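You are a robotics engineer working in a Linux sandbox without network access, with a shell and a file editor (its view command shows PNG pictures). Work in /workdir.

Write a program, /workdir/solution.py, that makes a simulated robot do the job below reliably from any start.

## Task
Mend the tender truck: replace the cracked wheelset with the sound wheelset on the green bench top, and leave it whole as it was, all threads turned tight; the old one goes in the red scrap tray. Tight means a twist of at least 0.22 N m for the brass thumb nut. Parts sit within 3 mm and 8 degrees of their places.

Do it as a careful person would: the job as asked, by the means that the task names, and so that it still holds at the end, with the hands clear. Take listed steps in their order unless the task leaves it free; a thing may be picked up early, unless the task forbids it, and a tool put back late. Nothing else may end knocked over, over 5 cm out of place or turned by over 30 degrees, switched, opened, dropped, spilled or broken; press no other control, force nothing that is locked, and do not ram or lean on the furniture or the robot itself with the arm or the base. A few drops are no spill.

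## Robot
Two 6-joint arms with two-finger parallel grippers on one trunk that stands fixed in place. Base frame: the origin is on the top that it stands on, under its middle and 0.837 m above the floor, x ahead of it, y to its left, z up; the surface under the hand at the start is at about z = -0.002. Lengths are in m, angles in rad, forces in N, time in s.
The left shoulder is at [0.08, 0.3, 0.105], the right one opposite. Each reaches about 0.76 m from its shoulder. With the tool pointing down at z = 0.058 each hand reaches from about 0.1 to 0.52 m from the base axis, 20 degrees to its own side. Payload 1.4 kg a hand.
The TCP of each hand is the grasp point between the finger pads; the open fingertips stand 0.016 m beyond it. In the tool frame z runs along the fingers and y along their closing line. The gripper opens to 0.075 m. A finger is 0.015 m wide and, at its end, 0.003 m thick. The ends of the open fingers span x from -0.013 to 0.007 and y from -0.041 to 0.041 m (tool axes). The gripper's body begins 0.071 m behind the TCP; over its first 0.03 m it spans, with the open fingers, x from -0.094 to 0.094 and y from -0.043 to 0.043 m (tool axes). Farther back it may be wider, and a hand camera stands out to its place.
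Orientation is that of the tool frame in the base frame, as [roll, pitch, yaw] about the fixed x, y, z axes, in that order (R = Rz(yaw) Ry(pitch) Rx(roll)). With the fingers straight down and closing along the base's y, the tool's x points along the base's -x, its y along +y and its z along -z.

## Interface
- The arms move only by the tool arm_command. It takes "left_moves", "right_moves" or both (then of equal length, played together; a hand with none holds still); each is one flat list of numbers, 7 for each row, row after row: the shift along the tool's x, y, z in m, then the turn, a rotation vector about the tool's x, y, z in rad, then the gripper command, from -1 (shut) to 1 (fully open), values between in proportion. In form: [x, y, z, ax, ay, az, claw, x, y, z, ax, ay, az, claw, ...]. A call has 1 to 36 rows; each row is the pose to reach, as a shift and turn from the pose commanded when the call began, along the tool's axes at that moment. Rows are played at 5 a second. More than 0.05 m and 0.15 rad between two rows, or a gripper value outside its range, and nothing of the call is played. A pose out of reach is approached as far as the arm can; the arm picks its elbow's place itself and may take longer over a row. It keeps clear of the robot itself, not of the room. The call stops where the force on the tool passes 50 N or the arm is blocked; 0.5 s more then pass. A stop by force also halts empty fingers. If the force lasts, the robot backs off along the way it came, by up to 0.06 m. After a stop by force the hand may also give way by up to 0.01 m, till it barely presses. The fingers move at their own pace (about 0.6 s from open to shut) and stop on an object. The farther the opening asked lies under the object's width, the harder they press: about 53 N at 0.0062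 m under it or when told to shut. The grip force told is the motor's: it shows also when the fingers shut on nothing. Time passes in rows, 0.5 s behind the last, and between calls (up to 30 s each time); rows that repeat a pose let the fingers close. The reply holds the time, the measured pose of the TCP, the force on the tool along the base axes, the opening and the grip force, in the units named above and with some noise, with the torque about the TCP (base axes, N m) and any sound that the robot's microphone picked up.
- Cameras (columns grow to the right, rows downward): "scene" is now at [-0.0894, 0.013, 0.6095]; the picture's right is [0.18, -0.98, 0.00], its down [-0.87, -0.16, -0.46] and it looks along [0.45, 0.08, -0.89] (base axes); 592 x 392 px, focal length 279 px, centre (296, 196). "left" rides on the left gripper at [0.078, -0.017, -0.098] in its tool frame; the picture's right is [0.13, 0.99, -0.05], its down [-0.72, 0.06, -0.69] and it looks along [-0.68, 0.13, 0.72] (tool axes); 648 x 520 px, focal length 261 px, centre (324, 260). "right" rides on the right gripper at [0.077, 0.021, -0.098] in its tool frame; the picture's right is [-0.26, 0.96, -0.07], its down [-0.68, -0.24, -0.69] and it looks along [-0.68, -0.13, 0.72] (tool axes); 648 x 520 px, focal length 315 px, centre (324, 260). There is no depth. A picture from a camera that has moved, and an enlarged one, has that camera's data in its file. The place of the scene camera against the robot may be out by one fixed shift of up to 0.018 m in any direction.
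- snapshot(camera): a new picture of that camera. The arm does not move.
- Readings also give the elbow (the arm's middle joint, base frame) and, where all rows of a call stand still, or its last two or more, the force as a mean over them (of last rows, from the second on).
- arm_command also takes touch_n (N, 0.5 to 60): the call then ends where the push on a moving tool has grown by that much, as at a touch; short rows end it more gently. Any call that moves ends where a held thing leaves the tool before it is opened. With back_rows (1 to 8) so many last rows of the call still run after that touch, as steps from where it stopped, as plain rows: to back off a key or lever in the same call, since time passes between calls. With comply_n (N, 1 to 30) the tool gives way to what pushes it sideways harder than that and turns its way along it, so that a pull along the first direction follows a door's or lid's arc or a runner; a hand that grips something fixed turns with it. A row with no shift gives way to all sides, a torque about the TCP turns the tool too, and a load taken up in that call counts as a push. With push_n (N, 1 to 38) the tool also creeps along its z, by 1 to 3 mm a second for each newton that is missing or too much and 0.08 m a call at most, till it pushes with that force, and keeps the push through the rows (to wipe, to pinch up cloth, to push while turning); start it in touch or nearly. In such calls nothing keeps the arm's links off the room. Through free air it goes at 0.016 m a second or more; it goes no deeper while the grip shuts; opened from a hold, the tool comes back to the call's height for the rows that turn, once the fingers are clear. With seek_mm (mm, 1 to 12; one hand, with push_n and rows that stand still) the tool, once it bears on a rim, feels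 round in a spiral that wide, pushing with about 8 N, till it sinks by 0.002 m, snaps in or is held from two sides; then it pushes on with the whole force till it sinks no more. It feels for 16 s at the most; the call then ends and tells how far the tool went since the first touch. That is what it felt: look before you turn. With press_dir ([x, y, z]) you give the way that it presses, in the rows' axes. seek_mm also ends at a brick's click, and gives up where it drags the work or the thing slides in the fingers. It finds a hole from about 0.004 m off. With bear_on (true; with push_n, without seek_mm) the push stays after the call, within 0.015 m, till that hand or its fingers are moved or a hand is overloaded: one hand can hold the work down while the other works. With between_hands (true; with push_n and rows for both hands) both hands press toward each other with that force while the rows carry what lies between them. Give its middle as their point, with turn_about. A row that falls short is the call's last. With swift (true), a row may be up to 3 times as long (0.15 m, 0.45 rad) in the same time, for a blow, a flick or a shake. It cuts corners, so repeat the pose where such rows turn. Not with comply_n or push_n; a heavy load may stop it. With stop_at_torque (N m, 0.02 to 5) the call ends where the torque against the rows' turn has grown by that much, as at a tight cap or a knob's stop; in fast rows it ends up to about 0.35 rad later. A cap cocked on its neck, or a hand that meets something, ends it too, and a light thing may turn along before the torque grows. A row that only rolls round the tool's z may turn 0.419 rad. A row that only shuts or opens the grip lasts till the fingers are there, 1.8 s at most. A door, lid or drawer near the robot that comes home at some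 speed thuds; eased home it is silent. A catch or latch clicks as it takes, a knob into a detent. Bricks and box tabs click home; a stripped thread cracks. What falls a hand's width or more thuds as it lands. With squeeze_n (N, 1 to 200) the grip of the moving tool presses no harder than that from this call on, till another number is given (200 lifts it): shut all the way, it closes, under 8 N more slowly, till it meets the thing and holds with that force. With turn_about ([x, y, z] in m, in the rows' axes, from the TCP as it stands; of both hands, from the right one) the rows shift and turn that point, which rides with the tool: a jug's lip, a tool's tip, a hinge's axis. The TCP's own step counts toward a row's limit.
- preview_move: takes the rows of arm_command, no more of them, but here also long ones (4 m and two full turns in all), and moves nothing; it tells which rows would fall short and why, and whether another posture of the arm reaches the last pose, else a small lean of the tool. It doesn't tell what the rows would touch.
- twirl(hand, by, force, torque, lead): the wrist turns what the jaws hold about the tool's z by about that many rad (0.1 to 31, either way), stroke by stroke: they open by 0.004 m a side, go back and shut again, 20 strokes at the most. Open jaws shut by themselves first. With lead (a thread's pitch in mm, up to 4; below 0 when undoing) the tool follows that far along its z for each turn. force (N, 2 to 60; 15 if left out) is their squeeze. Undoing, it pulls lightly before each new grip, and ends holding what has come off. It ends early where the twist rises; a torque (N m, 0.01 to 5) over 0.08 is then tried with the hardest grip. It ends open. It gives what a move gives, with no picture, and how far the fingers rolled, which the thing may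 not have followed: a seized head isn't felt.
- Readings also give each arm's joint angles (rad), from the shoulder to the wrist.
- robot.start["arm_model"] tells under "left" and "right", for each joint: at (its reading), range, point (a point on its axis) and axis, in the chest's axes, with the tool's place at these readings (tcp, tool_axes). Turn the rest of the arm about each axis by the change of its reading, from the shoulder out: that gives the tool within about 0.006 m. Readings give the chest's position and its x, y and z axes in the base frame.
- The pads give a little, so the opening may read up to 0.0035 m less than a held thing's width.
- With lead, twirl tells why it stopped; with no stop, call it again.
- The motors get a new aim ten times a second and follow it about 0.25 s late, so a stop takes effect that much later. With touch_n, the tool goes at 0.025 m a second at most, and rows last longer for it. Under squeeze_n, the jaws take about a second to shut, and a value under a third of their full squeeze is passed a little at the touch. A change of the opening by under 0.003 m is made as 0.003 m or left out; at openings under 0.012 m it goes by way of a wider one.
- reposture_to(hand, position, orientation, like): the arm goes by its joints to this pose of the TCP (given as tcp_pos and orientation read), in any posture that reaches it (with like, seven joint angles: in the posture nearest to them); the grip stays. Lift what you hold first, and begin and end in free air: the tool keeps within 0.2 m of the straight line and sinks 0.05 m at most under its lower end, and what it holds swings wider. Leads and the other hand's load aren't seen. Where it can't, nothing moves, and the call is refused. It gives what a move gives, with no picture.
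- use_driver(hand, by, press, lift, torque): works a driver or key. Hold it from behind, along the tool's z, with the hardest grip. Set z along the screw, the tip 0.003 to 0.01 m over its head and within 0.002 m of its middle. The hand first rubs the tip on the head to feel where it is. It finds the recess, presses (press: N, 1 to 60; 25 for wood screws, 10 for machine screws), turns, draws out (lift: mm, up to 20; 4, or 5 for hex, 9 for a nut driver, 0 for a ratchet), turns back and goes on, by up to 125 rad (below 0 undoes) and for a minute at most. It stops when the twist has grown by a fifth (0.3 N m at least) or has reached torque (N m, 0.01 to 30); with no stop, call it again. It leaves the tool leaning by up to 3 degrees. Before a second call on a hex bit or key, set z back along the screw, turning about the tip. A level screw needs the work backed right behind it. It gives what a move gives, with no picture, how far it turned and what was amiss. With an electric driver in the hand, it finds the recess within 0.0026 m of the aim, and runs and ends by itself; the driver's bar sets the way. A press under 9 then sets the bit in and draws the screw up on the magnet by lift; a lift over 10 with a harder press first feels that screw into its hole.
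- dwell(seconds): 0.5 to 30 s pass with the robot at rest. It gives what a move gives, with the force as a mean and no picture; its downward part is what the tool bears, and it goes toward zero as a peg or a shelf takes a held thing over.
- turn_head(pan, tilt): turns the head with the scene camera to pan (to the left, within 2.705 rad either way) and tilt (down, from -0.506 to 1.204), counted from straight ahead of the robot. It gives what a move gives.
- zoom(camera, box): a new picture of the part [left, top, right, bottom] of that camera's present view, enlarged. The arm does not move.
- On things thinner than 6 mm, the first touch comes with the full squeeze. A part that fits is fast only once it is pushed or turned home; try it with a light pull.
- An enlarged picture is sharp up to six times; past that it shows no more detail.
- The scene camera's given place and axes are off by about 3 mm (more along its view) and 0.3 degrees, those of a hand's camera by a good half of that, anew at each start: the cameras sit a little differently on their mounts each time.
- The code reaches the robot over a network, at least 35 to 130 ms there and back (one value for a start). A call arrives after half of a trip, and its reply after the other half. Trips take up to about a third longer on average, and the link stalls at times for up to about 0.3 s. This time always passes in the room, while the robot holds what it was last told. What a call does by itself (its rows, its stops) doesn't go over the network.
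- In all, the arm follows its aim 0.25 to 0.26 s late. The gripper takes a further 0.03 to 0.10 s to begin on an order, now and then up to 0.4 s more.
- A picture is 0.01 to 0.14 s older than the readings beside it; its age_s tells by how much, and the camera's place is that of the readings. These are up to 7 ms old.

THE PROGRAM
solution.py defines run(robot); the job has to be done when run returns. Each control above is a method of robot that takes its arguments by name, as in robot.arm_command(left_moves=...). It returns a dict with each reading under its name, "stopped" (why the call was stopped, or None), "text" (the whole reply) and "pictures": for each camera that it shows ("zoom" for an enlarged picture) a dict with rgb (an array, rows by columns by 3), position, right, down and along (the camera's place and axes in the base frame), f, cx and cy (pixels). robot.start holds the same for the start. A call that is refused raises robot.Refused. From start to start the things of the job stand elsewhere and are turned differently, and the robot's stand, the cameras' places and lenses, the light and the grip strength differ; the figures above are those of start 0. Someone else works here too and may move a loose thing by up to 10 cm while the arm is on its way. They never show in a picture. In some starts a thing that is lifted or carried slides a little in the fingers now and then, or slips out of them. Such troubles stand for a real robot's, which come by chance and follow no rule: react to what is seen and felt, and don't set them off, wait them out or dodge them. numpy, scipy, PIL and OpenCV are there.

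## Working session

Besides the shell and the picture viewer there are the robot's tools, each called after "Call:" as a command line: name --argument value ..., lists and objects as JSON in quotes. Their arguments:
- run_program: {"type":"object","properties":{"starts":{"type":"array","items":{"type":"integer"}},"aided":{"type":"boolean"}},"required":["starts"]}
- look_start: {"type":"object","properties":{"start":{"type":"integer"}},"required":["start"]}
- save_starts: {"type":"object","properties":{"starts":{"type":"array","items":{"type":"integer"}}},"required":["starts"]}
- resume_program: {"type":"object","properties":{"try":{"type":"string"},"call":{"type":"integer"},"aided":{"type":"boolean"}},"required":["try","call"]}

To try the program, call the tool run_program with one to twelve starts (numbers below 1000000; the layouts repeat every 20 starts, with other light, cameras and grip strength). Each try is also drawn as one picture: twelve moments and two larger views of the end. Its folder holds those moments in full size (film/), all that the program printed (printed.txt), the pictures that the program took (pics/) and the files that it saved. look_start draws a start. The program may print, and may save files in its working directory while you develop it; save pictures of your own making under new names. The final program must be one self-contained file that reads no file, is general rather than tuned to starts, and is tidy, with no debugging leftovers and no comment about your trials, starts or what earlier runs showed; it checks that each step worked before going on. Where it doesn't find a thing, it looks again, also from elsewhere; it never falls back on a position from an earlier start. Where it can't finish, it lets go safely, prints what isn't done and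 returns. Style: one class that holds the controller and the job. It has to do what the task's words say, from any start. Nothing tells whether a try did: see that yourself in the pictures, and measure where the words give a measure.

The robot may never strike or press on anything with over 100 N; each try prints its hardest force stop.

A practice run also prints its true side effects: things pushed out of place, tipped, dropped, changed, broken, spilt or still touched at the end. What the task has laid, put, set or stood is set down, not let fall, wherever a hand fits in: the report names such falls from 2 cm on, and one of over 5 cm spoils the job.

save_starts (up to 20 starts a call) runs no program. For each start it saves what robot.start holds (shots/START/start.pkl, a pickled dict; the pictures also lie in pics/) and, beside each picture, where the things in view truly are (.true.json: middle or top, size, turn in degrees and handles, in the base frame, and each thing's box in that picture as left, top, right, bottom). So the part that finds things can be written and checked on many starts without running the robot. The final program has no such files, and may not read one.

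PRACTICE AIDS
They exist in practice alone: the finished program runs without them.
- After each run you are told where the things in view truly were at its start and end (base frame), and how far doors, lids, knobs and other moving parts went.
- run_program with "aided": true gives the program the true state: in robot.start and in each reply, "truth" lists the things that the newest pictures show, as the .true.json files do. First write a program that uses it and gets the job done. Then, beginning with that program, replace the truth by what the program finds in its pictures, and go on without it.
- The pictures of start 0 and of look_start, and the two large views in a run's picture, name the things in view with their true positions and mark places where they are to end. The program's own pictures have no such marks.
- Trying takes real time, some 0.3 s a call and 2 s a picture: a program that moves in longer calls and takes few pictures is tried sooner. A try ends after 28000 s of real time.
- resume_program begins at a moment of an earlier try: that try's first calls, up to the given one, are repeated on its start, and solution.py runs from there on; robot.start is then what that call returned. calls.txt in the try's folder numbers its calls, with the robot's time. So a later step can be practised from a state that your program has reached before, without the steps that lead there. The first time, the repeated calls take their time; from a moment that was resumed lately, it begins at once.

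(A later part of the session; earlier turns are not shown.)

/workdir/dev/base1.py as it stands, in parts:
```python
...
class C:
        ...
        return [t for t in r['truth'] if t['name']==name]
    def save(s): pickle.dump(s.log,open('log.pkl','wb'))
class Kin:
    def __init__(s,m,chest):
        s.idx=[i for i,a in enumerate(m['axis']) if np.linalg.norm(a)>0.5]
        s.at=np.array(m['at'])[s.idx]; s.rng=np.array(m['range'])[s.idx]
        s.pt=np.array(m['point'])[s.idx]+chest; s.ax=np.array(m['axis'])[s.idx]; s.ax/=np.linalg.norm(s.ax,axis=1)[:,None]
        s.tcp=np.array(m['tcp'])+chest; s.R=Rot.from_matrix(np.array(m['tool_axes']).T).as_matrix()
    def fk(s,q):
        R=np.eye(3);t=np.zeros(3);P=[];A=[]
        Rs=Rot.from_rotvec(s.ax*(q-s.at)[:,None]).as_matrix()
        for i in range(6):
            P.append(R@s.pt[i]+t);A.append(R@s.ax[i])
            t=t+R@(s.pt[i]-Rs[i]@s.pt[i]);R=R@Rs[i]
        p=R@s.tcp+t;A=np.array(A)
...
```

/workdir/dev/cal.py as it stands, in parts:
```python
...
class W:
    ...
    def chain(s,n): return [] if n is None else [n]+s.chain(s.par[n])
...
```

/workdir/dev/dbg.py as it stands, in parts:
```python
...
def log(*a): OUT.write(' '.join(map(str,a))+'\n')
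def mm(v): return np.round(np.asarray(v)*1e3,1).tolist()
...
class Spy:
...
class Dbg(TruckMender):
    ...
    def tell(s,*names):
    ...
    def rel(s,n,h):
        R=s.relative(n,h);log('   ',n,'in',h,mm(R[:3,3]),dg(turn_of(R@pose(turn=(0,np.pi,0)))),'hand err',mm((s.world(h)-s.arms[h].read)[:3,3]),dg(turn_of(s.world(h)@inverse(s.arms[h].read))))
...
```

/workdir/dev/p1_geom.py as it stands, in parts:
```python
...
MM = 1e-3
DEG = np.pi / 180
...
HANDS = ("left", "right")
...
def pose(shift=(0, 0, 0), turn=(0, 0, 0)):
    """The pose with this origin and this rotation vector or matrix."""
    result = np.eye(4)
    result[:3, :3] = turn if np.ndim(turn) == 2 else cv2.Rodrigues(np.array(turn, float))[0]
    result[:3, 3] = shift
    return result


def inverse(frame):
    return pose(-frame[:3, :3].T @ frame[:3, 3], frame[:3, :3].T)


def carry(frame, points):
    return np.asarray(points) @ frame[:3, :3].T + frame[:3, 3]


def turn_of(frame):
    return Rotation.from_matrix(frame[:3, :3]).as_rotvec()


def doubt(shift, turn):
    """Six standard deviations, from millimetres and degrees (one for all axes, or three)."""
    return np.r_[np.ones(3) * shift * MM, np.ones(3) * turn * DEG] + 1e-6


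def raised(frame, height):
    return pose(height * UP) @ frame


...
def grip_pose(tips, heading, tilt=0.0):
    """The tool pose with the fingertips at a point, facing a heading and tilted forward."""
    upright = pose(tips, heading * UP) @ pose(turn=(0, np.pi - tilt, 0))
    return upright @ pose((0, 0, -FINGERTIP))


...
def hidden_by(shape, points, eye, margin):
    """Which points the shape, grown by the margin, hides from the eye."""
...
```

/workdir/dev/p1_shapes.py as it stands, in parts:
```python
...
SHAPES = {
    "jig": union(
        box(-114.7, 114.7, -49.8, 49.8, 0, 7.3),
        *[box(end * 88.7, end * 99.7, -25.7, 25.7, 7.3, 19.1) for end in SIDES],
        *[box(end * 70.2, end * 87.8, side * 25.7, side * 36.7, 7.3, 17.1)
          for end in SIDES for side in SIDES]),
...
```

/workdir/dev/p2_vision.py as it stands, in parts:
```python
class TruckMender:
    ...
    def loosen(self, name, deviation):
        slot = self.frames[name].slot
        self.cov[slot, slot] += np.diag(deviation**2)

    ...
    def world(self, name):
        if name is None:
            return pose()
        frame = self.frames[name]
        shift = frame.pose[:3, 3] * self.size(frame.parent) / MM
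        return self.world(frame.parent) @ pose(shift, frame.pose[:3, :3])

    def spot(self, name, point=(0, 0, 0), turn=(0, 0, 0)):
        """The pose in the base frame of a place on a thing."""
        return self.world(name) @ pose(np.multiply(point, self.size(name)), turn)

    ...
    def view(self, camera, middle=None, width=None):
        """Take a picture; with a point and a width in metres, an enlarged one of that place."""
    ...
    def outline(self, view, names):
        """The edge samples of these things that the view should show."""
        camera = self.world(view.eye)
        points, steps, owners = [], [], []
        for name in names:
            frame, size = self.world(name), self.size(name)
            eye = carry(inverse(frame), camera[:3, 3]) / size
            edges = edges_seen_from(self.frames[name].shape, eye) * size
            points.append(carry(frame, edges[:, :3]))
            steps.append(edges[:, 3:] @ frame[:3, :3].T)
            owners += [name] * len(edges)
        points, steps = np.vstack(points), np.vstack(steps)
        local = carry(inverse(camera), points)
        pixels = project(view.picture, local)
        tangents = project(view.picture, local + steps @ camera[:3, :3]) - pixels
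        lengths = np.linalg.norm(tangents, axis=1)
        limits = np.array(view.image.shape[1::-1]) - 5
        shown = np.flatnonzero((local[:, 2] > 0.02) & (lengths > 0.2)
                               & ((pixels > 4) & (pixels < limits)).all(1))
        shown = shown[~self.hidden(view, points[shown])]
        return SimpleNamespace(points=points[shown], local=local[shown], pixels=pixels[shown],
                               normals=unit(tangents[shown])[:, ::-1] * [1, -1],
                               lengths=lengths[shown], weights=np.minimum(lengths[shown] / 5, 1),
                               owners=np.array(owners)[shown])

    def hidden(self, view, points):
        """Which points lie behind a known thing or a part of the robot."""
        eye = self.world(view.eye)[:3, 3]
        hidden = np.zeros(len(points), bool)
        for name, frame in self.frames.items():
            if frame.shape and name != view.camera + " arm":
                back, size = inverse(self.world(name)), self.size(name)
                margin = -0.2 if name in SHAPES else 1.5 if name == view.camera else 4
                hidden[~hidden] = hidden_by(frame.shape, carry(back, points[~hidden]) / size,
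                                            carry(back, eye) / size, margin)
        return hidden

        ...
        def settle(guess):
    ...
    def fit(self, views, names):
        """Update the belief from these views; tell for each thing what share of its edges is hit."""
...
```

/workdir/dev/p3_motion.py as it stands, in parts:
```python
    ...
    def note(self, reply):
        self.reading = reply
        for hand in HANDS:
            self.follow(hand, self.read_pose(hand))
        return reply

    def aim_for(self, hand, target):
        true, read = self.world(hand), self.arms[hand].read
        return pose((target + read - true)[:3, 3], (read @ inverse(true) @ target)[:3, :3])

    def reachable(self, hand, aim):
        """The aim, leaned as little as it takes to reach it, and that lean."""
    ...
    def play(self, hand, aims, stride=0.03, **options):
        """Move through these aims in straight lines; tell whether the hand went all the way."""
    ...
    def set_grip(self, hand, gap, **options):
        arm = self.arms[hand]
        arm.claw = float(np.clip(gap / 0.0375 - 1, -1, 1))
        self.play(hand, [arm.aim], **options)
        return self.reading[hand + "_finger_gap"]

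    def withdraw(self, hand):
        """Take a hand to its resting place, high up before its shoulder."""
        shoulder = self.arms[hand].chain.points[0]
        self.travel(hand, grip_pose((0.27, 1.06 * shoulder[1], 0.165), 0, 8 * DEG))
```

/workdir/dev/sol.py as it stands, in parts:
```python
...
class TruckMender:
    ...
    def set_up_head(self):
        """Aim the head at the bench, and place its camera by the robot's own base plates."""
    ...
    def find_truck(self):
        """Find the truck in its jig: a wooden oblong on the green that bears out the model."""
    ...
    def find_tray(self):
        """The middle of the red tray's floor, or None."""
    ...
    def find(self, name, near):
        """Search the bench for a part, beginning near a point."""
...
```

```bash
cd /workdir/dev; cat p3_motion.py dbg.py x1.py build.py
```

```text
    # ------------------------------------------------------------ moving
    # A target is a pose that the hand is truly to have; an aim is one in terms of its readings.

    def note(self, reply):
        self.reading = reply
        for hand in HANDS:
            self.follow(hand, self.read_pose(hand))
        return reply

    def aim_for(self, hand, target):
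        true, read = self.world(hand), self.arms[hand].read
        return pose((target + read - true)[:3, 3], (read @ inverse(true) @ target)[:3, :3])

    def reachable(self, hand, aim):
        """The aim, leaned as little as it takes to reach it, and that lean."""
        chain = self.arms[hand].chain
        axis = unit(np.cross(aim[:3, 3] - chain.points[0], UP))
        for lean in np.r_[0:6, 6:20:2, 20:70:4, -5:-30:-5] * DEG:
            leaned = pose(aim[:3, 3], (pose(turn=lean * axis) @ aim)[:3, :3])
            if joint_angles(chain, leaned) is not None:
                return leaned, abs(lean)
        return aim, np.inf

    def play(self, hand, aims, stride=0.03, **options):
        """Move through these aims in straight lines; tell whether the hand went all the way."""
        arm, rows = self.arms[hand], []
        for start, end in zip([arm.aim, *aims], aims):
            count = 1 + int(max(np.linalg.norm((end - start)[:3, 3]) / stride,
                                np.linalg.norm(turn_of(end @ inverse(start))) / 0.12))
            rows += [between(start, end, (k + 1) / count) for k in range(count)]
        for first in range(0, len(rows), 36):
            batch = rows[first:first + 36]
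            steps = [inverse(arm.aim) @ row for row in batch]
            moves = [float(v) for step in steps for v in (*step[:3, 3], *turn_of(step), arm.claw)]
            reply = self.note(self.robot.arm_command(**{hand + "_moves": moves}, **options))
            if reply["stopped"] or "out of reach" in reply["text"]:
                arm.aim = arm.read
                return False
            arm.aim = batch[-1]
        return True

    def glide(self, hand, target, stride=0.012, **options):
        aim = self.reachable(hand, self.aim_for(hand, target))[0]
        return self.play(hand, [aim], stride, **options)

    def travel(self, hand, target, height=0.125):
        """Go up, across with the tool this high over the bench, and down to the target."""
        arm, legs = self.arms[hand], []
        for aim in (arm.aim, self.aim_for(hand, target)):
            climb = max(0, self.bench_height() + height - aim[2, 3])
            legs.append([self.reachable(hand, raised(aim, rise))[0]
                         for rise in np.linspace(0, climb, 1 + int(np.ceil(climb / 0.02)))])
        start, end = (joint_angles(arm.chain, leg[-1]) for leg in legs)
        if start is None or end is None:
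            raise RuntimeError(f"the {hand} hand cannot reach its next place")
        count = 2 + int(np.abs(end - start).max() / 0.1)
        across = [forward(arm.chain, angles)[0] for angles in np.linspace(start, end, count)]
        if not self.play(hand, legs[0][1:] + across[1:-1] + legs[1][::-1]):
            raise RuntimeError(f"the {hand} hand was held up on its way")

    def set_grip(self, hand, gap, **options):
        arm = self.arms[hand]
        arm.claw = float(np.clip(gap / 0.0375 - 1, -1, 1))
        self.play(hand, [arm.aim], **options)
        return self.reading[hand + "_finger_gap"]

    def withdraw(self, hand):
        """Take a hand to its resting place, high up before its shoulder."""
        shoulder = self.arms[hand].chain.points[0]
        self.travel(hand, grip_pose((0.27, 1.06 * shoulder[1], 0.165), 0, 8 * DEG))
import pickle, time, traceback, builtins
OUT=open('out.txt','w',buffering=1)
def log(*a): OUT.write(' '.join(map(str,a))+'\n')
def mm(v): return np.round(np.asarray(v)*1e3,1).tolist()
def dg(v): return np.round(np.asarray(v)/DEG,1).tolist()
class Spy:
    def __init__(s,r):
        s.r=r;s.start=r.start;s.Refused=r.Refused;s.n=0;s.m=None;s.tape=[('start',{},s.strip(r.start))];s.truth=r.start.get('truth');s.npic=0
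    def strip(s,r): return {**r,'pictures':{c:{k:v for k,v in p.items() if k!='rgb'} for c,p in r.get('pictures',{}).items()}}
    def __getattr__(s,name):
        def f(**k):
            s.n+=1
            try: r=getattr(s.r,name)(**k)
            except s.Refused as e: log(s.n,name,'REFUSED',e);raise
            s.tape.append((name,k,s.strip(r)))
            if r.get('truth'):s.truth=r['truth']
            if r.get('pictures'): s.npic+=1
            h=k.get('hand') or ('left' if 'left_moves' in k else 'right' if 'right_moves' in k else None)
            if h and h+'_tcp_pos' in r:
                extra=[l for l in r['text'].split('\n') if not l.startswith(('left_','right_','chest','head','time','left joints allow','right joints allow'))]
                mv=k.get(h+'_moves');o={a:(np.round(b,3).tolist()) for a,b in k.items() if 'moves' not in a and a!='hand'}
                want=''
                if mv and s.m: want='n%d aim%s'%(len(mv)//7,mm(carry(s.m.arms[h].aim,mv[-7:-4])))
                log(s.n,'%.0fs'%r['time'],name[:5],h[0],want,o or '','at',mm(r[h+'_tcp_pos']),'F',r[h+'_ft_force'],'Tz',r[h+'_ft_torque'][2],'gap',mm(r[h+'_finger_gap']),r[h+'_gripper_force'],'q',np.round(r[h+'_joint angles'][4:7:2],2).tolist(),r['stopped'] or '',extra or '')
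            return r
        return f
class Dbg(TruckMender):
    DRAW=True
    def fit(s,views,names):
        q=super().fit(views,names)
        log('   fit@%d'%s.robot.n,'+'.join(v.camera for v in views),' '.join('%s=%.2f'%x for x in q.items()),'s=%.4f'%s.scale)
        if s.DRAW:
            for i,v in enumerate(views): cv2.imwrite('f%03d_%d%s.jpg'%(s.robot.n,i,v.camera[0]),s.draw(v,names),[1,85])
        return q
    def draw(s,v,names,z=1.5):
        o=s.outline(v,names);im=cv2.resize(v.picture['rgb'][...,::-1],None,fx=z,fy=z,interpolation=cv2.INTER_CUBIC)
        if len(o.points)>1:
            for u,n,a in zip(o.pixels,o.normals,nearest_edges(v.image,o.pixels,o.normals,1)[2]):
                t=n[::-1]*[1,-1]*1.2
                p,q=[tuple(np.round(((u+k*t+.5)*z-.5)*16).astype(int).tolist()) for k in(-1,1)]
                cv2.line(im,p,q,(255,255,0) if a>0.4 else (255,0,255),1,cv2.LINE_AA,4)
        return im
    def tell(s,*names):
        key={'nut':'thumb nut','keeper':'keeper plate','cracked':'cracked wheelset','spare':'sound wheelset','sound':'sound wheelset','truck':'walnut tender truck'}
        for n in names:
            p=s.spot(n,(0,0,{'nut':7.5,'keeper':4.5,'truck':-14.5}.get(n,0)))[:3,3]
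            c=[t for t in s.robot.truth or [] if key[n] in t['name'] and 'centre' in t]
            R=s.relative(n,'truck');line=['   ',n,'in truck',mm(R[:3,3]),dg(turn_of(R))]
            if c:
                t=min(c,key=lambda t:np.linalg.norm(t['centre']-p));line+=['| true',t['centre'],t['yaw'],t['tilt'],'err',mm(p-t['centre'])]
                if n=='truck':line+=['scale %.4f true %.4f'%(s.scale,t['size'][0]/.176),'bench',mm(s.bench_height()),[t['foot_top_z'][0] for t in s.robot.truth if 'leaflet' in t['name']][:1]]
            log(*line)
    def rel(s,n,h):
        R=s.relative(n,h);log('   ',n,'in',h,mm(R[:3,3]),dg(turn_of(R@pose(turn=(0,np.pi,0)))),'hand err',mm((s.world(h)-s.arms[h].read)[:3,3]),dg(turn_of(s.world(h)@inverse(s.arms[h].read))))
def run(robot):
    spy=Spy(robot);t=time.time()
    try:
        m=spy.m=Dbg(spy);trial(m)
    except Exception: log(traceback.format_exc());print('EXC',traceback.format_exc()[-200:])
    log('real %.0f s'%(time.time()-t));pickle.dump(spy.tape,open('tape.pkl','wb'))
def trial(m):
    for h in HANDS:
        m.withdraw(h)
        m.fit([m.view(h)],[h]);log(mm((m.frames[h+' camera'].pose-m.arms[h].mount)[:3,3]))
    m.set_up_head();log(m.find_truck());m.tell('truck','nut','keeper','cracked')
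    log(m.find_tray());log(m.find('spare',m.world('truck')[:3,3]));m.tell('spare')
    p=m.world('nut')[:3,3]
    h=min(HANDS,key=lambda h:np.linalg.norm(p-m.arms[h].chain.points[0]));a=m.arms[h]
    v=p-a.chain.points[0];hd=np.arctan2(v[1],v[0])
    names=['jig','truck',*m.seats]
    T=lambda:grip_pose(m.spot('nut',(0,0,2.5))[:3,3],hd)
    def look():
        m.fit([m.view(h),m.view('scene',p,0.26)],names);m.rel('nut',h);m.tell('nut')
    m.travel(h,raised(T(),0.04));look()
    m.set_grip(h,0.045)
    m.glide(h,raised(T(),0.016));look()
    m.glide(h,T());look();m.tell('truck')
    m.set_grip(h,0,squeeze_n=15);look()
    for i in range(6):
        r=m.note(m.robot.twirl(hand=h,by=-12,force=30,lead=-1.0));a.aim=a.read
        m.loosen('nut',doubt((.3,.3,2),0));look()
        if r[h+'_gripper_force']>3:break
    a.claw=-1;m.attach('nut',h,doubt(1,2));m.glide(h,raised(m.world(h),0.015));look()
import sys,os
os.chdir('/workdir/dev')
r=lambda f:open(f).read() if os.path.exists(f) else ''
s=r('p1_geom.py').replace('#SHAPES\n',r('p1_shapes.py'))+r('p1_more.py')+r('p2_vision.py')+r('p2_find.py')+r('p3_motion.py')+r('p4_job.py')
open('sol.py','w').write(s)
for f in sys.argv[1:]: s+='\n\n'+r(f)
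open('../solution.py','w').write(s)
```

```bash
cd /workdir/runs/007_start1; cat out.txt | cut -c1-420; ls; cat calls.txt | cut -c1-200 | tail -20
```

```text
1 2s arm_c l n8 aim[267.8, 318.0, 180.8]  at [269.0, 317.7, 181.6] F [1.0, 0.1, 1.6] Tz 0.04 gap 75.1 0.1 q [1.44, -0.07]  
   fit@2 left left=0.00 s=1.0000
[0.0, 0.0, 0.0]
3 4s arm_c r n7 aim[267.8, -318.0, 180.8]  at [268.4, -318.5, 180.7] F [1.5, 0.0, 0.8] Tz -0.04 gap 75.1 0.1 q [1.43, -0.08]  
   fit@4 right right=0.00 s=1.0000
[0.0, 0.0, 0.0]
   fit@8 scene+scene plates=0.98 bench=0.99 s=1.0000
   fit@10 scene jig=0.93 truck=0.60 nut=0.86 keeper=0.94 cracked=0.79 sound=0.81 s=0.9833
True
    truck in truck [0.0, 0.0, 0.0] [0.0, 0.0, 0.0] | true [0.283, -0.043, 0.036] -92.0 0 err [-1.0, 0.4, 4.3] scale 0.9833 true 0.9886 bench 0.0 [-0.005]
    nut in truck [-0.0, -0.0, 8.9] [-0.0, -0.0, -0.0] | true [0.283, -0.043, 0.067] -92.0 0 err [-1.0, 0.4, 3.7]
    keeper in truck [-0.0, -0.0, -0.0] [0.0, -0.0, -0.0] | true [0.283, -0.043, 0.055] -92.0 0 err [-1.0, 0.4, 4.0]
    cracked in truck [54.0, -0.1, -5.4] [0.1, -0.0, 0.0] | true [0.281, -0.096, 0.046] -92.0 0 err [-1.1, 0.3, 3.3]
[0.2875     0.1575     0.00402069]
   fit@13 scene spare=0.74 s=0.9832
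   fit@13 scene spare=0.63 s=0.9832
   fit@13 scene spare=0.46 s=0.9834
True
    spare in truck [194.2, -99.6, -27.3] [-0.1, 0.7, -158.8] | true [0.177, -0.231, 0.024] -71.0 11 err [-0.2, 1.3, 3.7]
14 15s arm_c r n16 aim[281.9, -42.6, 121.8]  at [280.1, -43.8, 123.0] F [1.4, 1.8, 1.2] Tz 0.0 gap 75.1 0.1 q [1.4, 0.0]  
   fit@16 right+scene jig=0.93 truck=0.60 nut=0.77 keeper=0.90 cracked=0.76 sound=0.75 s=0.9825
    nut in right [-9.0, 8.7, 60.6] [-3.3, 0.2, 139.1] hand err [2.8, -8.7, 1.3] [-2.7, 0.8, -2.2]
    nut in truck [-0.0, -0.0, 8.9] [-0.0, -0.0, -0.0] | true [0.283, -0.043, 0.067] -92.0 0 err [-1.2, 0.4, 3.7]
17 16s arm_c r n1 aim[281.9, -42.6, 121.8]  at [280.4, -43.8, 122.9] F [-0.6, 0.5, -0.4] Tz 0.02 gap 44.9 0.0 q [1.4, 0.0]  
18 18s arm_c r n3 aim[279.0, -34.0, 96.5]  at [279.8, -35.1, 96.8] F [2.7, 2.9, 1.8] Tz -0.05 gap 44.9 0.1 q [1.26, -0.02]  
   fit@20 right+scene jig=0.92 truck=0.61 nut=0.80 keeper=0.89 cracked=0.75 sound=0.75 s=0.9821
    nut in right [-1.5, 2.5, 34.2] [-0.6, -0.0, 141.1] hand err [2.8, -9.9, 0.7] [-2.8, 0.9, -2.3]
    nut in truck [-0.0, -0.0, 8.9] [-0.0, -0.1, -0.0] | true [0.283, -0.043, 0.067] -92.0 0 err [-1.3, 0.4, 3.7]
21 20s arm_c r n2 aim[278.9, -32.8, 81.1]  at [280.4, -33.8, 83.4] F [2.6, 3.0, 1.5] Tz -0.04 gap 44.9 0.0 q [1.21, -0.02]  
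   fit@23 right+scene jig=0.90 truck=0.59 nut=0.82 keeper=0.88 cracked=0.74 sound=0.74 s=0.9818
    nut in right [-0.2, 1.9, 21.2] [-0.0, 0.2, 141.2] hand err [2.8, -10.0, 1.4] [-2.7, 0.9, -2.2]
    nut in truck [-0.0, -0.0, 8.9] [-0.1, -0.1, -0.0] | true [0.283, -0.043, 0.067] -92.0 0 err [-1.3, 0.4, 3.7]
    truck in truck [0.0, 0.0, 0.0] [0.0, 0.0, 0.0] | true [0.283, -0.043, 0.036] -92.0 0 err [-1.3, 0.3, 4.3] scale 0.9818 true 0.9886 bench 0.1 [-0.005]
24 23s arm_c r n1 aim[278.9, -32.8, 81.1] {'squeeze_n': 15} at [279.5, -34.0, 81.0] F [2.0, 1.8, -0.4] Tz 0.0 gap 24.9 13.5 q [1.19, -0.02]  
   fit@26 right+scene jig=0.85 truck=0.57 nut=0.79 keeper=0.74 cracked=0.71 sound=0.72 s=0.9817
    nut in right [-1.2, 1.9, 18.7] [0.3, -0.0, 141.3] hand err [3.0, -10.5, 1.3] [-2.5, 1.0, -2.2]
    nut in truck [-0.0, -0.0, 9.0] [-0.1, -0.1, -0.0] | true [0.283, -0.042, 0.067] -92.0 0 err [-1.3, -0.6, 3.8]
27 66s twirl r  {'by': -12, 'force': 30, 'lead': -1.0} at [282.1, -30.1, 83.6] F [0.8, 0.6, -0.5] Tz -0.12 gap 24.6 26.9 q [1.13, -1.94] the arm has no room for the strokes ['fingers rolled: -1.798', 'strokes: 5', 'stopped: the arm has no room for the strokes']
   fit@29 right+scene jig=0.76 truck=0.52 nut=0.63 keeper=0.85 cracked=0.63 sound=0.64 s=0.9817
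    nut in right [-1.3, 2.1, 18.8] [0.1, -0.9, -102.5] hand err [0.9, -11.2, -1.4] [-2.5, -0.3, -2.4]
    nut in truck [0.0, -0.1, 9.3] [-0.1, -0.1, -0.0] | true [0.283, -0.042, 0.067] 10.0 0 err [-1.4, -0.6, 4.1]
30 68s arm_c r n2 aim[282.3, -29.8, 99.0]  at [280.6, -30.3, 91.4] F [-3.2, -4.8, -6.5] Tz 0.03 gap 24.9 16.4 q [1.18, -1.94]  
   fit@32 right+scene jig=0.72 truck=0.51 nut=0.75 keeper=0.33 cracked=0.28 sound=0.29 s=0.9818
    nut in right [-1.4, 2.1, 19.0] [-1.3, 0.3, -102.5] hand err [1.5, -11.2, -2.4] [-2.4, -0.7, -2.2]
    nut in truck [0.5, -1.0, 15.9] [1.3, -1.0, 0.6] | true [0.283, -0.043, 0.075] 10.0 1 err [-2.5, 0.1, 2.7]
real 80 s
calls.txt
f002_0l.jpg
f004_0r.jpg
f008_0s.jpg
f008_1s.jpg
f010_0s.jpg
f013_0s.jpg
f016_0r.jpg
f016_1s.jpg
f020_0r.jpg
f020_1s.jpg
f023_0r.jpg
f023_1s.jpg
f026_0r.jpg
f026_1s.jpg
f029_0r.jpg
f029_1s.jpg
f032_0r.jpg
f032_1s.jpg
film
film.png
out.txt
pics
printed.txt
solution.py
tape.pkl
13 7.3 s zoom
14 14.6 s arm_command
15 14.6 s snapshot
16 14.7 s zoom
17 16.5 s arm_command
18 17.6 s arm_command
19 17.7 s snapshot
20 17.7 s zoom
21 19.5 s arm_command
22 19.6 s snapshot
23 19.6 s zoom
24 22.6 s arm_command
25 22.6 s snapshot
26 22.8 s zoom
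27 65.8 s twirl
28 65.9 s snapshot
29 65.9 s zoom
30 67.7 s arm_command
31 67.7 s snapshot
32 67.8 s zoom
```

View /workdir/runs/007_start1/film.png

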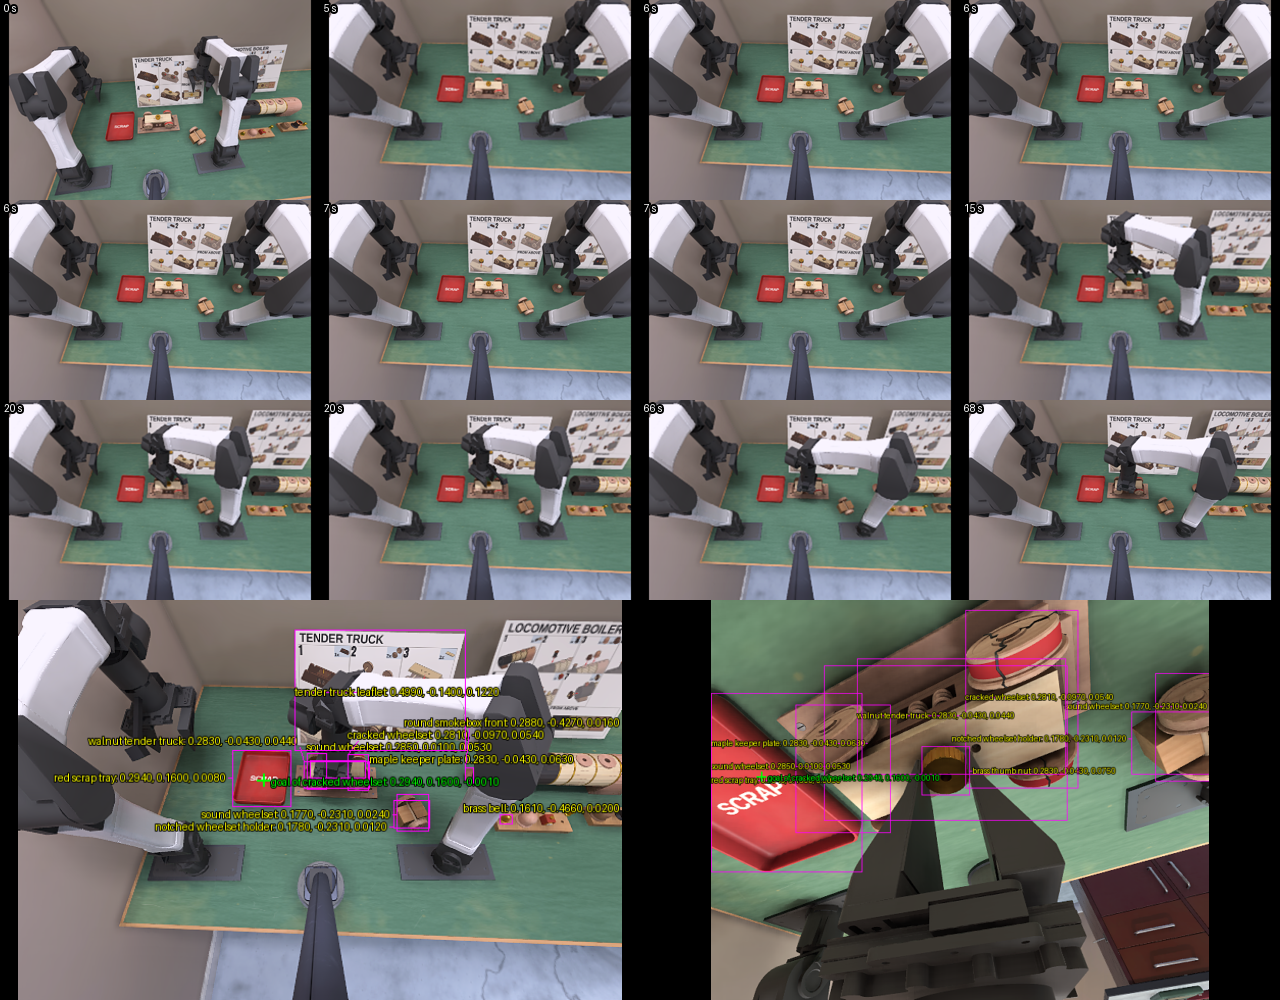

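```bash
cd /workdir/runs/007_start1; ls pics | head -30; python3 ../../dev/mont.py /tmp/a.png 2 0.8 f008_0s.jpg f008_1s.jpg f023_0r.jpg f023_1s.jpg; cat ../../dev/mont.py; cat ../../dev/t1.py; cat ../../dev/kin.py | head -30
```

```text
000_left.json
000_left.png
000_right.json
000_right.png
000_scene.json
000_scene.png
002_left.json
002_left.png
004_right.json
004_right.png
007_scene.json
007_scene.png
008_zoom.json
008_zoom.png
009_zoom.json
009_zoom.png
010_scene.json
010_scene.png
011_zoom.json
011_zoom.png
012_scene.json
012_scene.png
013_scene.json
013_scene.png
014_zoom.json
014_zoom.png
017_right.json
017_right.png
018_zoom.json
018_zoom.png
import sys,cv2,numpy as np
# usage: mont.py out cols scale files...
out,cols,sc=sys.argv[1],int(sys.argv[2]),float(sys.argv[3])
ims=[cv2.imread(f) for f in sys.argv[4:]]
H=max(i.shape[0] for i in ims);W=max(i.shape[1] for i in ims)
L=[]
for f,i in zip(sys.argv[4:],ims):
    c=np.zeros((H,W,3),np.uint8);c[:i.shape[0],:i.shape[1]]=i
    c=cv2.resize(c,None,fx=sc,fy=sc,interpolation=cv2.INTER_AREA if sc<1 else cv2.INTER_CUBIC)
    p=f.split('/');cv2.putText(c,(p[1] if len(p)>2 else '')+' '+p[-1][:-4],(3,12),0,0.42,(0,255,255),1)
    L.append(c)
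while len(L)%cols:L.append(np.zeros_like(L[0]))
cv2.imwrite(out,np.vstack([np.hstack(L[i:i+cols]) for i in range(0,len(L),cols)]))
import pickle,time,cal
from sol import *
G,Ws=pickle.load(open('cal4.pkl','rb'))
class Fake:
    def zoom(s,**k):return {'pictures':{'zoom':s.p}}
    def snapshot(s,camera):return {'pictures':{camera:s.p}}
for run,w in zip(('005_start0','005_start7','005_start4'),Ws):
    L=pickle.load(open(f'../runs/{run}/log.pkl','rb'));F=Fake();F.start=L[0][2];m=TruckMender(F)
    def V(c,p):F.p=p;return m.view(c)
    m.place('scene camera',camera_pose(L[2][2]['pictures']['scene']),None,doubt(11,.3))
    print(m.fit([V('scene',L[2][2]['pictures']['scene'])]+[V('scene',L[i][2]['pictures']['zoom']) for i in(5,6)],['plates']),((m.world('scene camera')-w.world('scene'))[:3,3]*1e3).round(1))
    J=w.world('jig');m.place('jig',pose([*(J[:2,3]+.004),JIG_DEPTH*MM],turn_of(J)+[0,0,.03]),'bench',doubt((6,6,3),(0,0,2)))
    m.place('truck',pose(),'jig',doubt((.3,.4,.1),(0,0,.2)))
    for n,p in(('keeper',(0,0,0)),('nut',(0,0,9)),('cracked',(54,0,-5.4)),('sound',(-54,0,-5.4))):m.place(n,pose(np.array(p)*MM),'truck',doubt(.2,.2))
    names=['jig','truck','keeper','nut','cracked','sound']
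    q=m.fit([V('scene',L[3][2]['pictures']['zoom'])],names);print(np.round(list(q.values()),2),m.scale,w.scale,((m.world('jig')-J)[:3,3]*1e3).round(1))
    b=m.belief();out=[]
    for mode in(0,1):
      for P in w.pics[1:]:
        h=P['hand'];m.reading=P['read']
        if mode==0 or P is w.pics[1]:
            m.adopt(b)
            for a in HANDS: m.arms[a].read=m.read_pose(a);m.place(a,m.read_pose(a),None,doubt(7,2.7))
        t=time.time();q=m.fit([V(h,P['pic'])],names)
        a=inverse(m.world(h+' camera'))@m.world('truck');c=inverse(w.world(P['cam']))@w.world('truck')
        out.append('%.1f/%.2f/%.2f'%(np.linalg.norm(a[:3,3]/m.scale-c[:3,3]/w.scale)*1e3,np.mean(list(q.values())),q['keeper']))
      print(' '.join(out),'%.1fs'%(time.time()-t),m.scale,m.cov[0,0]**.5);out=[]
import numpy as np,pickle,json
from scipy.spatial.transform import Rotation as Rot
from base0 import down
class Kin:
    def __init__(s,m,chest):
        s.idx=[i for i,a in enumerate(m['axis']) if np.linalg.norm(a)>0.5]
        s.at=np.array(m['at'])[s.idx]; s.rng=np.array(m['range'])[s.idx]
        s.pt=np.array(m['point'])[s.idx]+chest; s.ax=np.array(m['axis'])[s.idx]; s.ax/=np.linalg.norm(s.ax,axis=1)[:,None]
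        s.tcp=np.array(m['tcp'])+chest; s.R=Rot.from_matrix(np.array(m['tool_axes']).T).as_matrix()
    def fk(s,q):
        R=np.eye(3);t=np.zeros(3);P=[];A=[]
        Rs=Rot.from_rotvec(s.ax*(q-s.at)[:,None]).as_matrix()
        for i in range(6):
            P.append(R@s.pt[i]+t);A.append(R@s.ax[i])
            t=t+R@(s.pt[i]-Rs[i]@s.pt[i]);R=R@Rs[i]
        p=R@s.tcp+t;A=np.array(A)
        return p,R@s.R,np.vstack([np.cross(A,p-np.array(P)).T,A.T])
    def ik(s,p,R,q=None):
        q=s.at.copy() if q is None else q.copy()
        for it in range(80):
            a,B,J=s.fk(q)
            e=np.r_[p-a,0.3*Rot.from_matrix(R@B.T).as_rotvec()];J[3:]*=0.3
            if np.linalg.norm(e)<2e-4: return q
            d=J.T@np.linalg.solve(J@J.T+1e-5*np.eye(6),e); d*=min(1,0.4/abs(d).max())
            q=np.clip(q+d,s.rng[:,0],s.rng[:,1])
        return None
def truth(s):
    T={}
    for c in ['scene','left','right']:
        for t in json.load(open(f'/workdir/shots/{s}/pics/000_{c}.true.json'))['things']:
```

View /tmp/a.png

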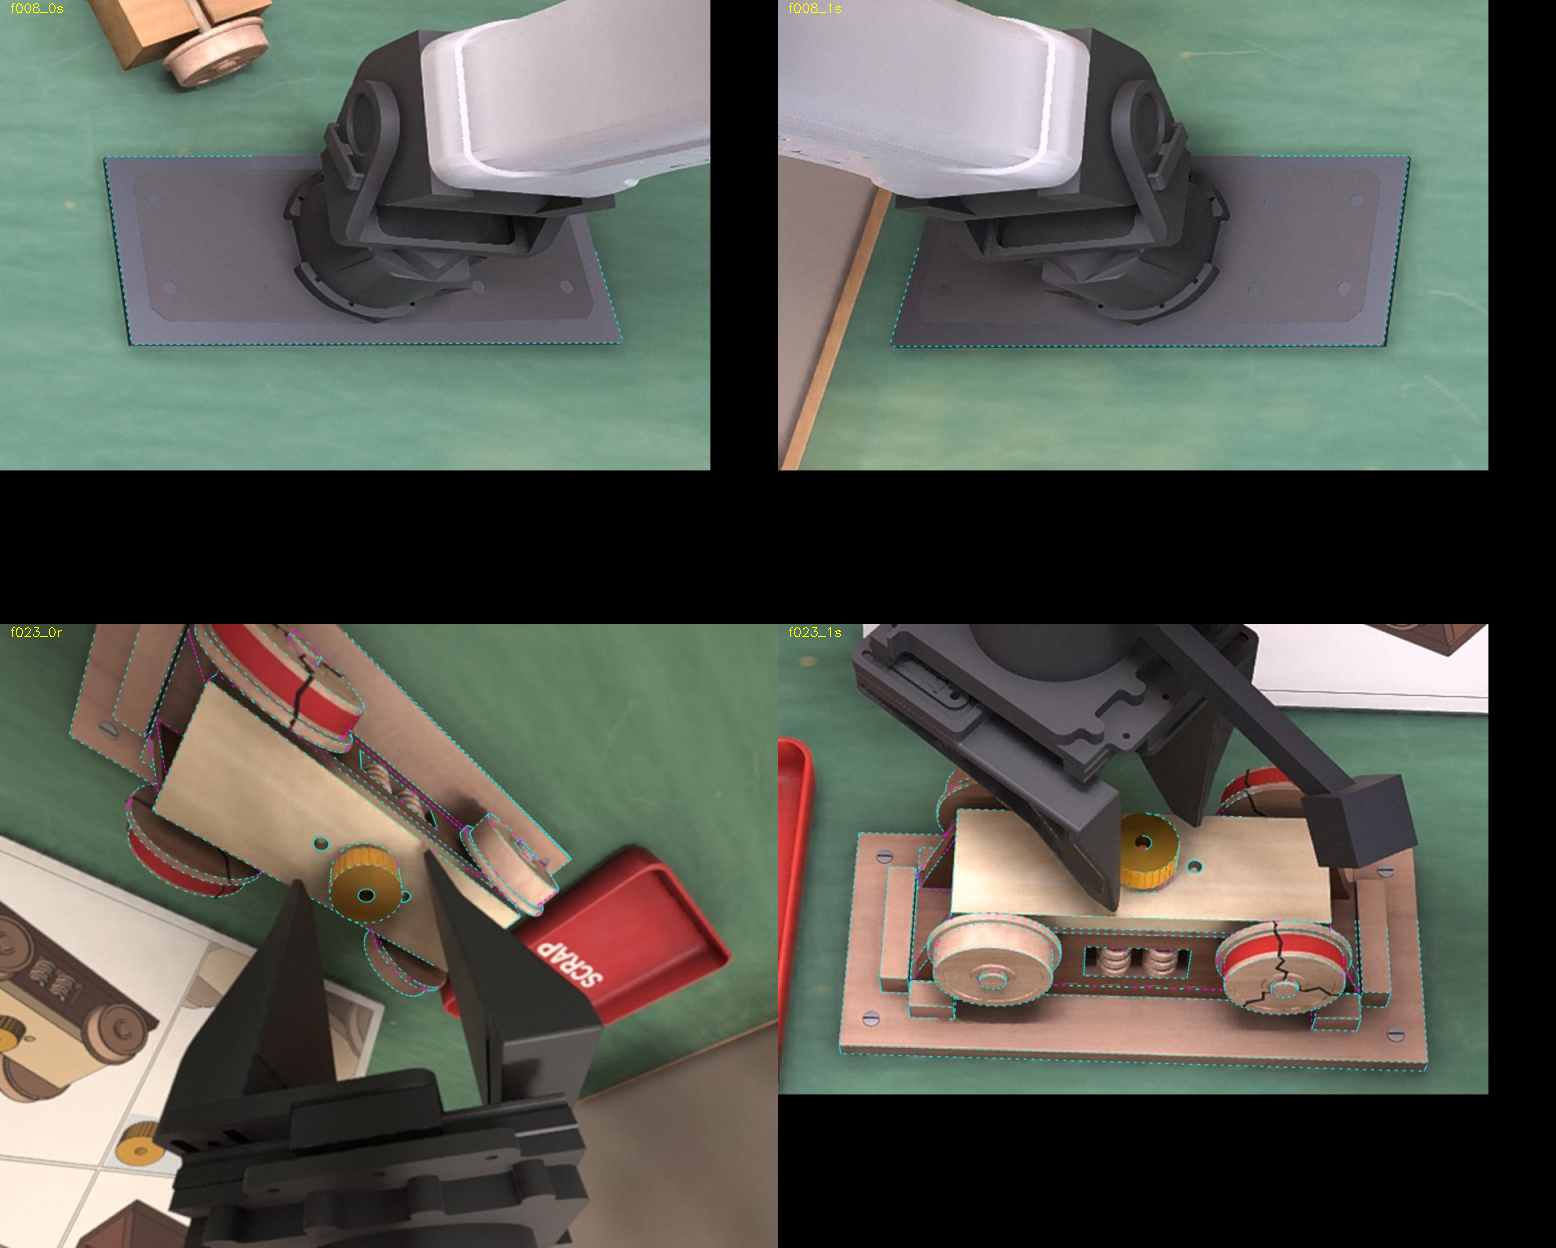

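```bash
cd /workdir/dev; python3 - <<'E'
import re
s=open('p2_vision.py').read()
s=s.replace('''        shown = shown[~self.hidden(view, points[shown])]
''','''        owners = np.array(owners)
        shown = shown[~self.hidden(view, points[shown], owners[shown])]
''').replace("owners=np.array(owners)[shown])","owners=owners[shown])")
s=s.replace('''    def hidden(self, view, points):
''','''    def hidden(self, view, points, owners=None):
''').replace('''                hidden[~hidden] = hidden_by(frame.shape, carry(back, points[~hidden]) / size,
                                            carry(back, eye) / size, margin)
''','''                rows = ~hidden & ((owners != name) | (name not in HANDS))
                hidden[rows] = hidden_by(frame.shape, carry(back, points[rows]) / size,
                                         carry(back, eye) / size, margin)
''')
open('p2_vision.py','w').write(s)
s=open('p3_motion.py').read()
s=s.replace('''    def travel(self''','''    def settle(self, hand, target, tolerance=0.6 * MM):
        """Come to rest at the target. The soft arm stops beside its aim, so the aim is corrected."""
        arm = self.arms[hand]
        goal = self.reachable(hand, self.aim_for(hand, target))[0]
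        if np.linalg.norm((goal - arm.read)[:3, 3]) > 4 * MM or angle_between(goal, arm.read) > 2 * DEG:
            self.play(hand, [goal], 0.012)
        for _ in range(5):
            miss = (goal - arm.read)[:3, 3]
            if np.linalg.norm(miss) < tolerance:
                break
            self.play(hand, [pose(arm.aim[:3, 3] + 0.8 * miss, goal[:3, :3])])

    def travel(self''')
open('p3_motion.py','w').write(s)
s=open('p1_geom.py').read()
s=s.replace('''def doubt(''','''def angle_between(first, second):
    return np.linalg.norm(turn_of(first @ inverse(second)))


def doubt(''')
open('p1_geom.py','w').write(s)
s=open('dbg.py').read()
s=s.replace('''def run(robot):
    spy=Spy(robot);t=time.time()
    try:
        m=spy.m=Dbg(spy);trial(m)
''','''    def save(s):
        pickle.dump({k:v for k,v in vars(s).items() if k!='robot'},open('state%d.pkl'%s.robot.n,'wb'));log('   SAVED',s.robot.n)
RESUME=None
def run(robot):
    spy=Spy(robot);t=time.time()
    try:
        if RESUME:
            m=Dbg.__new__(Dbg);vars(m).update(pickle.load(open('/workdir/runs/%s/state%d.pkl'%RESUME,'rb')));m.robot=spy;spy.n=RESUME[1]
            for n,f in m.frames.items():
                if n in SHAPES:f.shape=SHAPES[n]
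        else: m=Dbg(spy)
        spy.m=m;trial(m)
''')
open('dbg.py','w').write(s)
E
cat > x2.py <<'E'
def trial(m):
    for h in HANDS:
        m.withdraw(h)
        m.fit([m.view(h)],[h]);log(mm((m.frames[h+' camera'].pose-m.arms[h].mount)[:3,3]))
    m.set_up_head();log(m.find_truck());m.tell('truck','nut','keeper','cracked')
    m.tray=m.find_tray();log(m.find('spare',m.world('truck')[:3,3]));m.tell('spare')
    p=m.world('nut')[:3,3]
    h=min(HANDS,key=lambda h:np.linalg.norm(p-m.arms[h].chain.points[0]));a=m.arms[h]
    v=p-a.chain.points[0];hd=np.arctan2(v[1],v[0])
    names=['jig','truck',*m.seats]
    T=lambda d:grip_pose(m.spot('nut',(0,0,3))[:3,3],hd+d)
    def look():
        v=m.view(h);m.fit([v],[h]);m.fit([v,m.view('scene',p,0.26)],names);m.rel('nut',h);m.tell('nut')
    m.travel(h,raised(T(-1),0.04));look()
    m.set_grip(h,0.04)
    m.settle(h,raised(T(-1),0.016),.002);look()
    m.settle(h,T(-1));look();m.tell('truck');m.save()
    def roll(by,rise=0,**o):
        n=1+int(abs(by)/0.3);mv=[]
        for k in range(1,n+1):mv+=[0,0,-rise*k/n,0,0,by*k/n,a.claw]
        r=m.note(m.robot.arm_command(**{h+'_moves':mv},**o))
        a.aim=a.read if r['stopped'] else a.aim@pose((0,0,-rise),(0,0,by))
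    for i in range(6):
        m.settle(h,T(-1))
        m.set_grip(h,0,squeeze_n=40)
        roll(-1);roll(-1)
        m.loosen('nut',doubt((.1,.1,1),0));m.loosen('truck',doubt((.5,.5,.1),(0,0,.3)));look()
        m.set_grip(h,0.04)
        roll(2);look()
    m.save()
E
python3 build.py dbg.py x2.py
```

```text
(no output)
```

Call:
run_program --starts '[1]' --aided true

```text
start 1: the program ran to its end; ended at 91 s after 102 calls; force stops 0; side effects: the hand isn't clear of tt keeper; tt nut was turned back after it was tightened; picture: runs/008_start1/film.png
truly, at the start (base frame, m): sound wheelset middle [0.285, 0.011, 0.046], turned -92.0 degrees; sound wheelset middle [0.177, -0.231, 0.024], turned -71.0 degrees; maple keeper plate middle [0.283, -0.043, 0.055], turned -92.0 degrees; brass thumb nut middle [0.283, -0.043, 0.067], turned -92.0 degrees; cracked wheelset middle [0.281, -0.096, 0.046], turned -92.0 degrees; red scrap tray top [0.294, 0.16, -0.001], turned -93.0 degrees; tender truck leaflet middle [0.499, -0.14, 0.122], turned -93.0 degrees; round smokebox front middle [0.288, -0.427, 0.016], turned -80.0 degrees; red scrap tray middle [0.294, 0.16, 0.008], turned -93.0 degrees; notched wheelset holder middle [0.178, -0.231, 0.012], turned -71.0 degrees; walnut tender truck middle [0.283, -0.043, 0.036], turned -92.0 degrees; brass bell middle [0.161, -0.466, 0.02], turned -92.0 degrees; tall oak dome middle [0.159, -0.517, 0.024], turned -92.0 degrees; long dowel-hole holder middle [0.158, -0.539, 0.003], turned -92.0 degrees; red headlamp middle [0.157, -0.568, 0.019], turned -2.0 degrees; banded locomotive boiler middle [0.284, -0.655, 0.047], turned -92.0 degrees
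truly, at the end (base frame, m): sound wheelset middle [0.285, 0.011, 0.046], turned -92.0 degrees; sound wheelset middle [0.177, -0.231, 0.024], turned -71.0 degrees; maple keeper plate middle [0.284, -0.043, 0.055], turned -92.0 degrees; brass thumb nut middle [0.284, -0.043, 0.069], turned -129.0 degrees; cracked wheelset middle [0.281, -0.096, 0.046], turned -92.0 degrees; red scrap tray top [0.294, 0.16, -0.001], turned -93.0 degrees; walnut tender truck middle [0.284, -0.043, 0.036], turned -92.0 degrees; red scrap tray middle [0.294, 0.16, 0.008], turned -93.0 degrees; notched wheelset holder middle [0.178, -0.231, 0.012], turned -71.0 degrees; tender truck leaflet middle [0.499, -0.14, 0.122], turned -93.0 degrees; brass bell middle [0.161, -0.466, 0.02], turned -92.0 degrees
```

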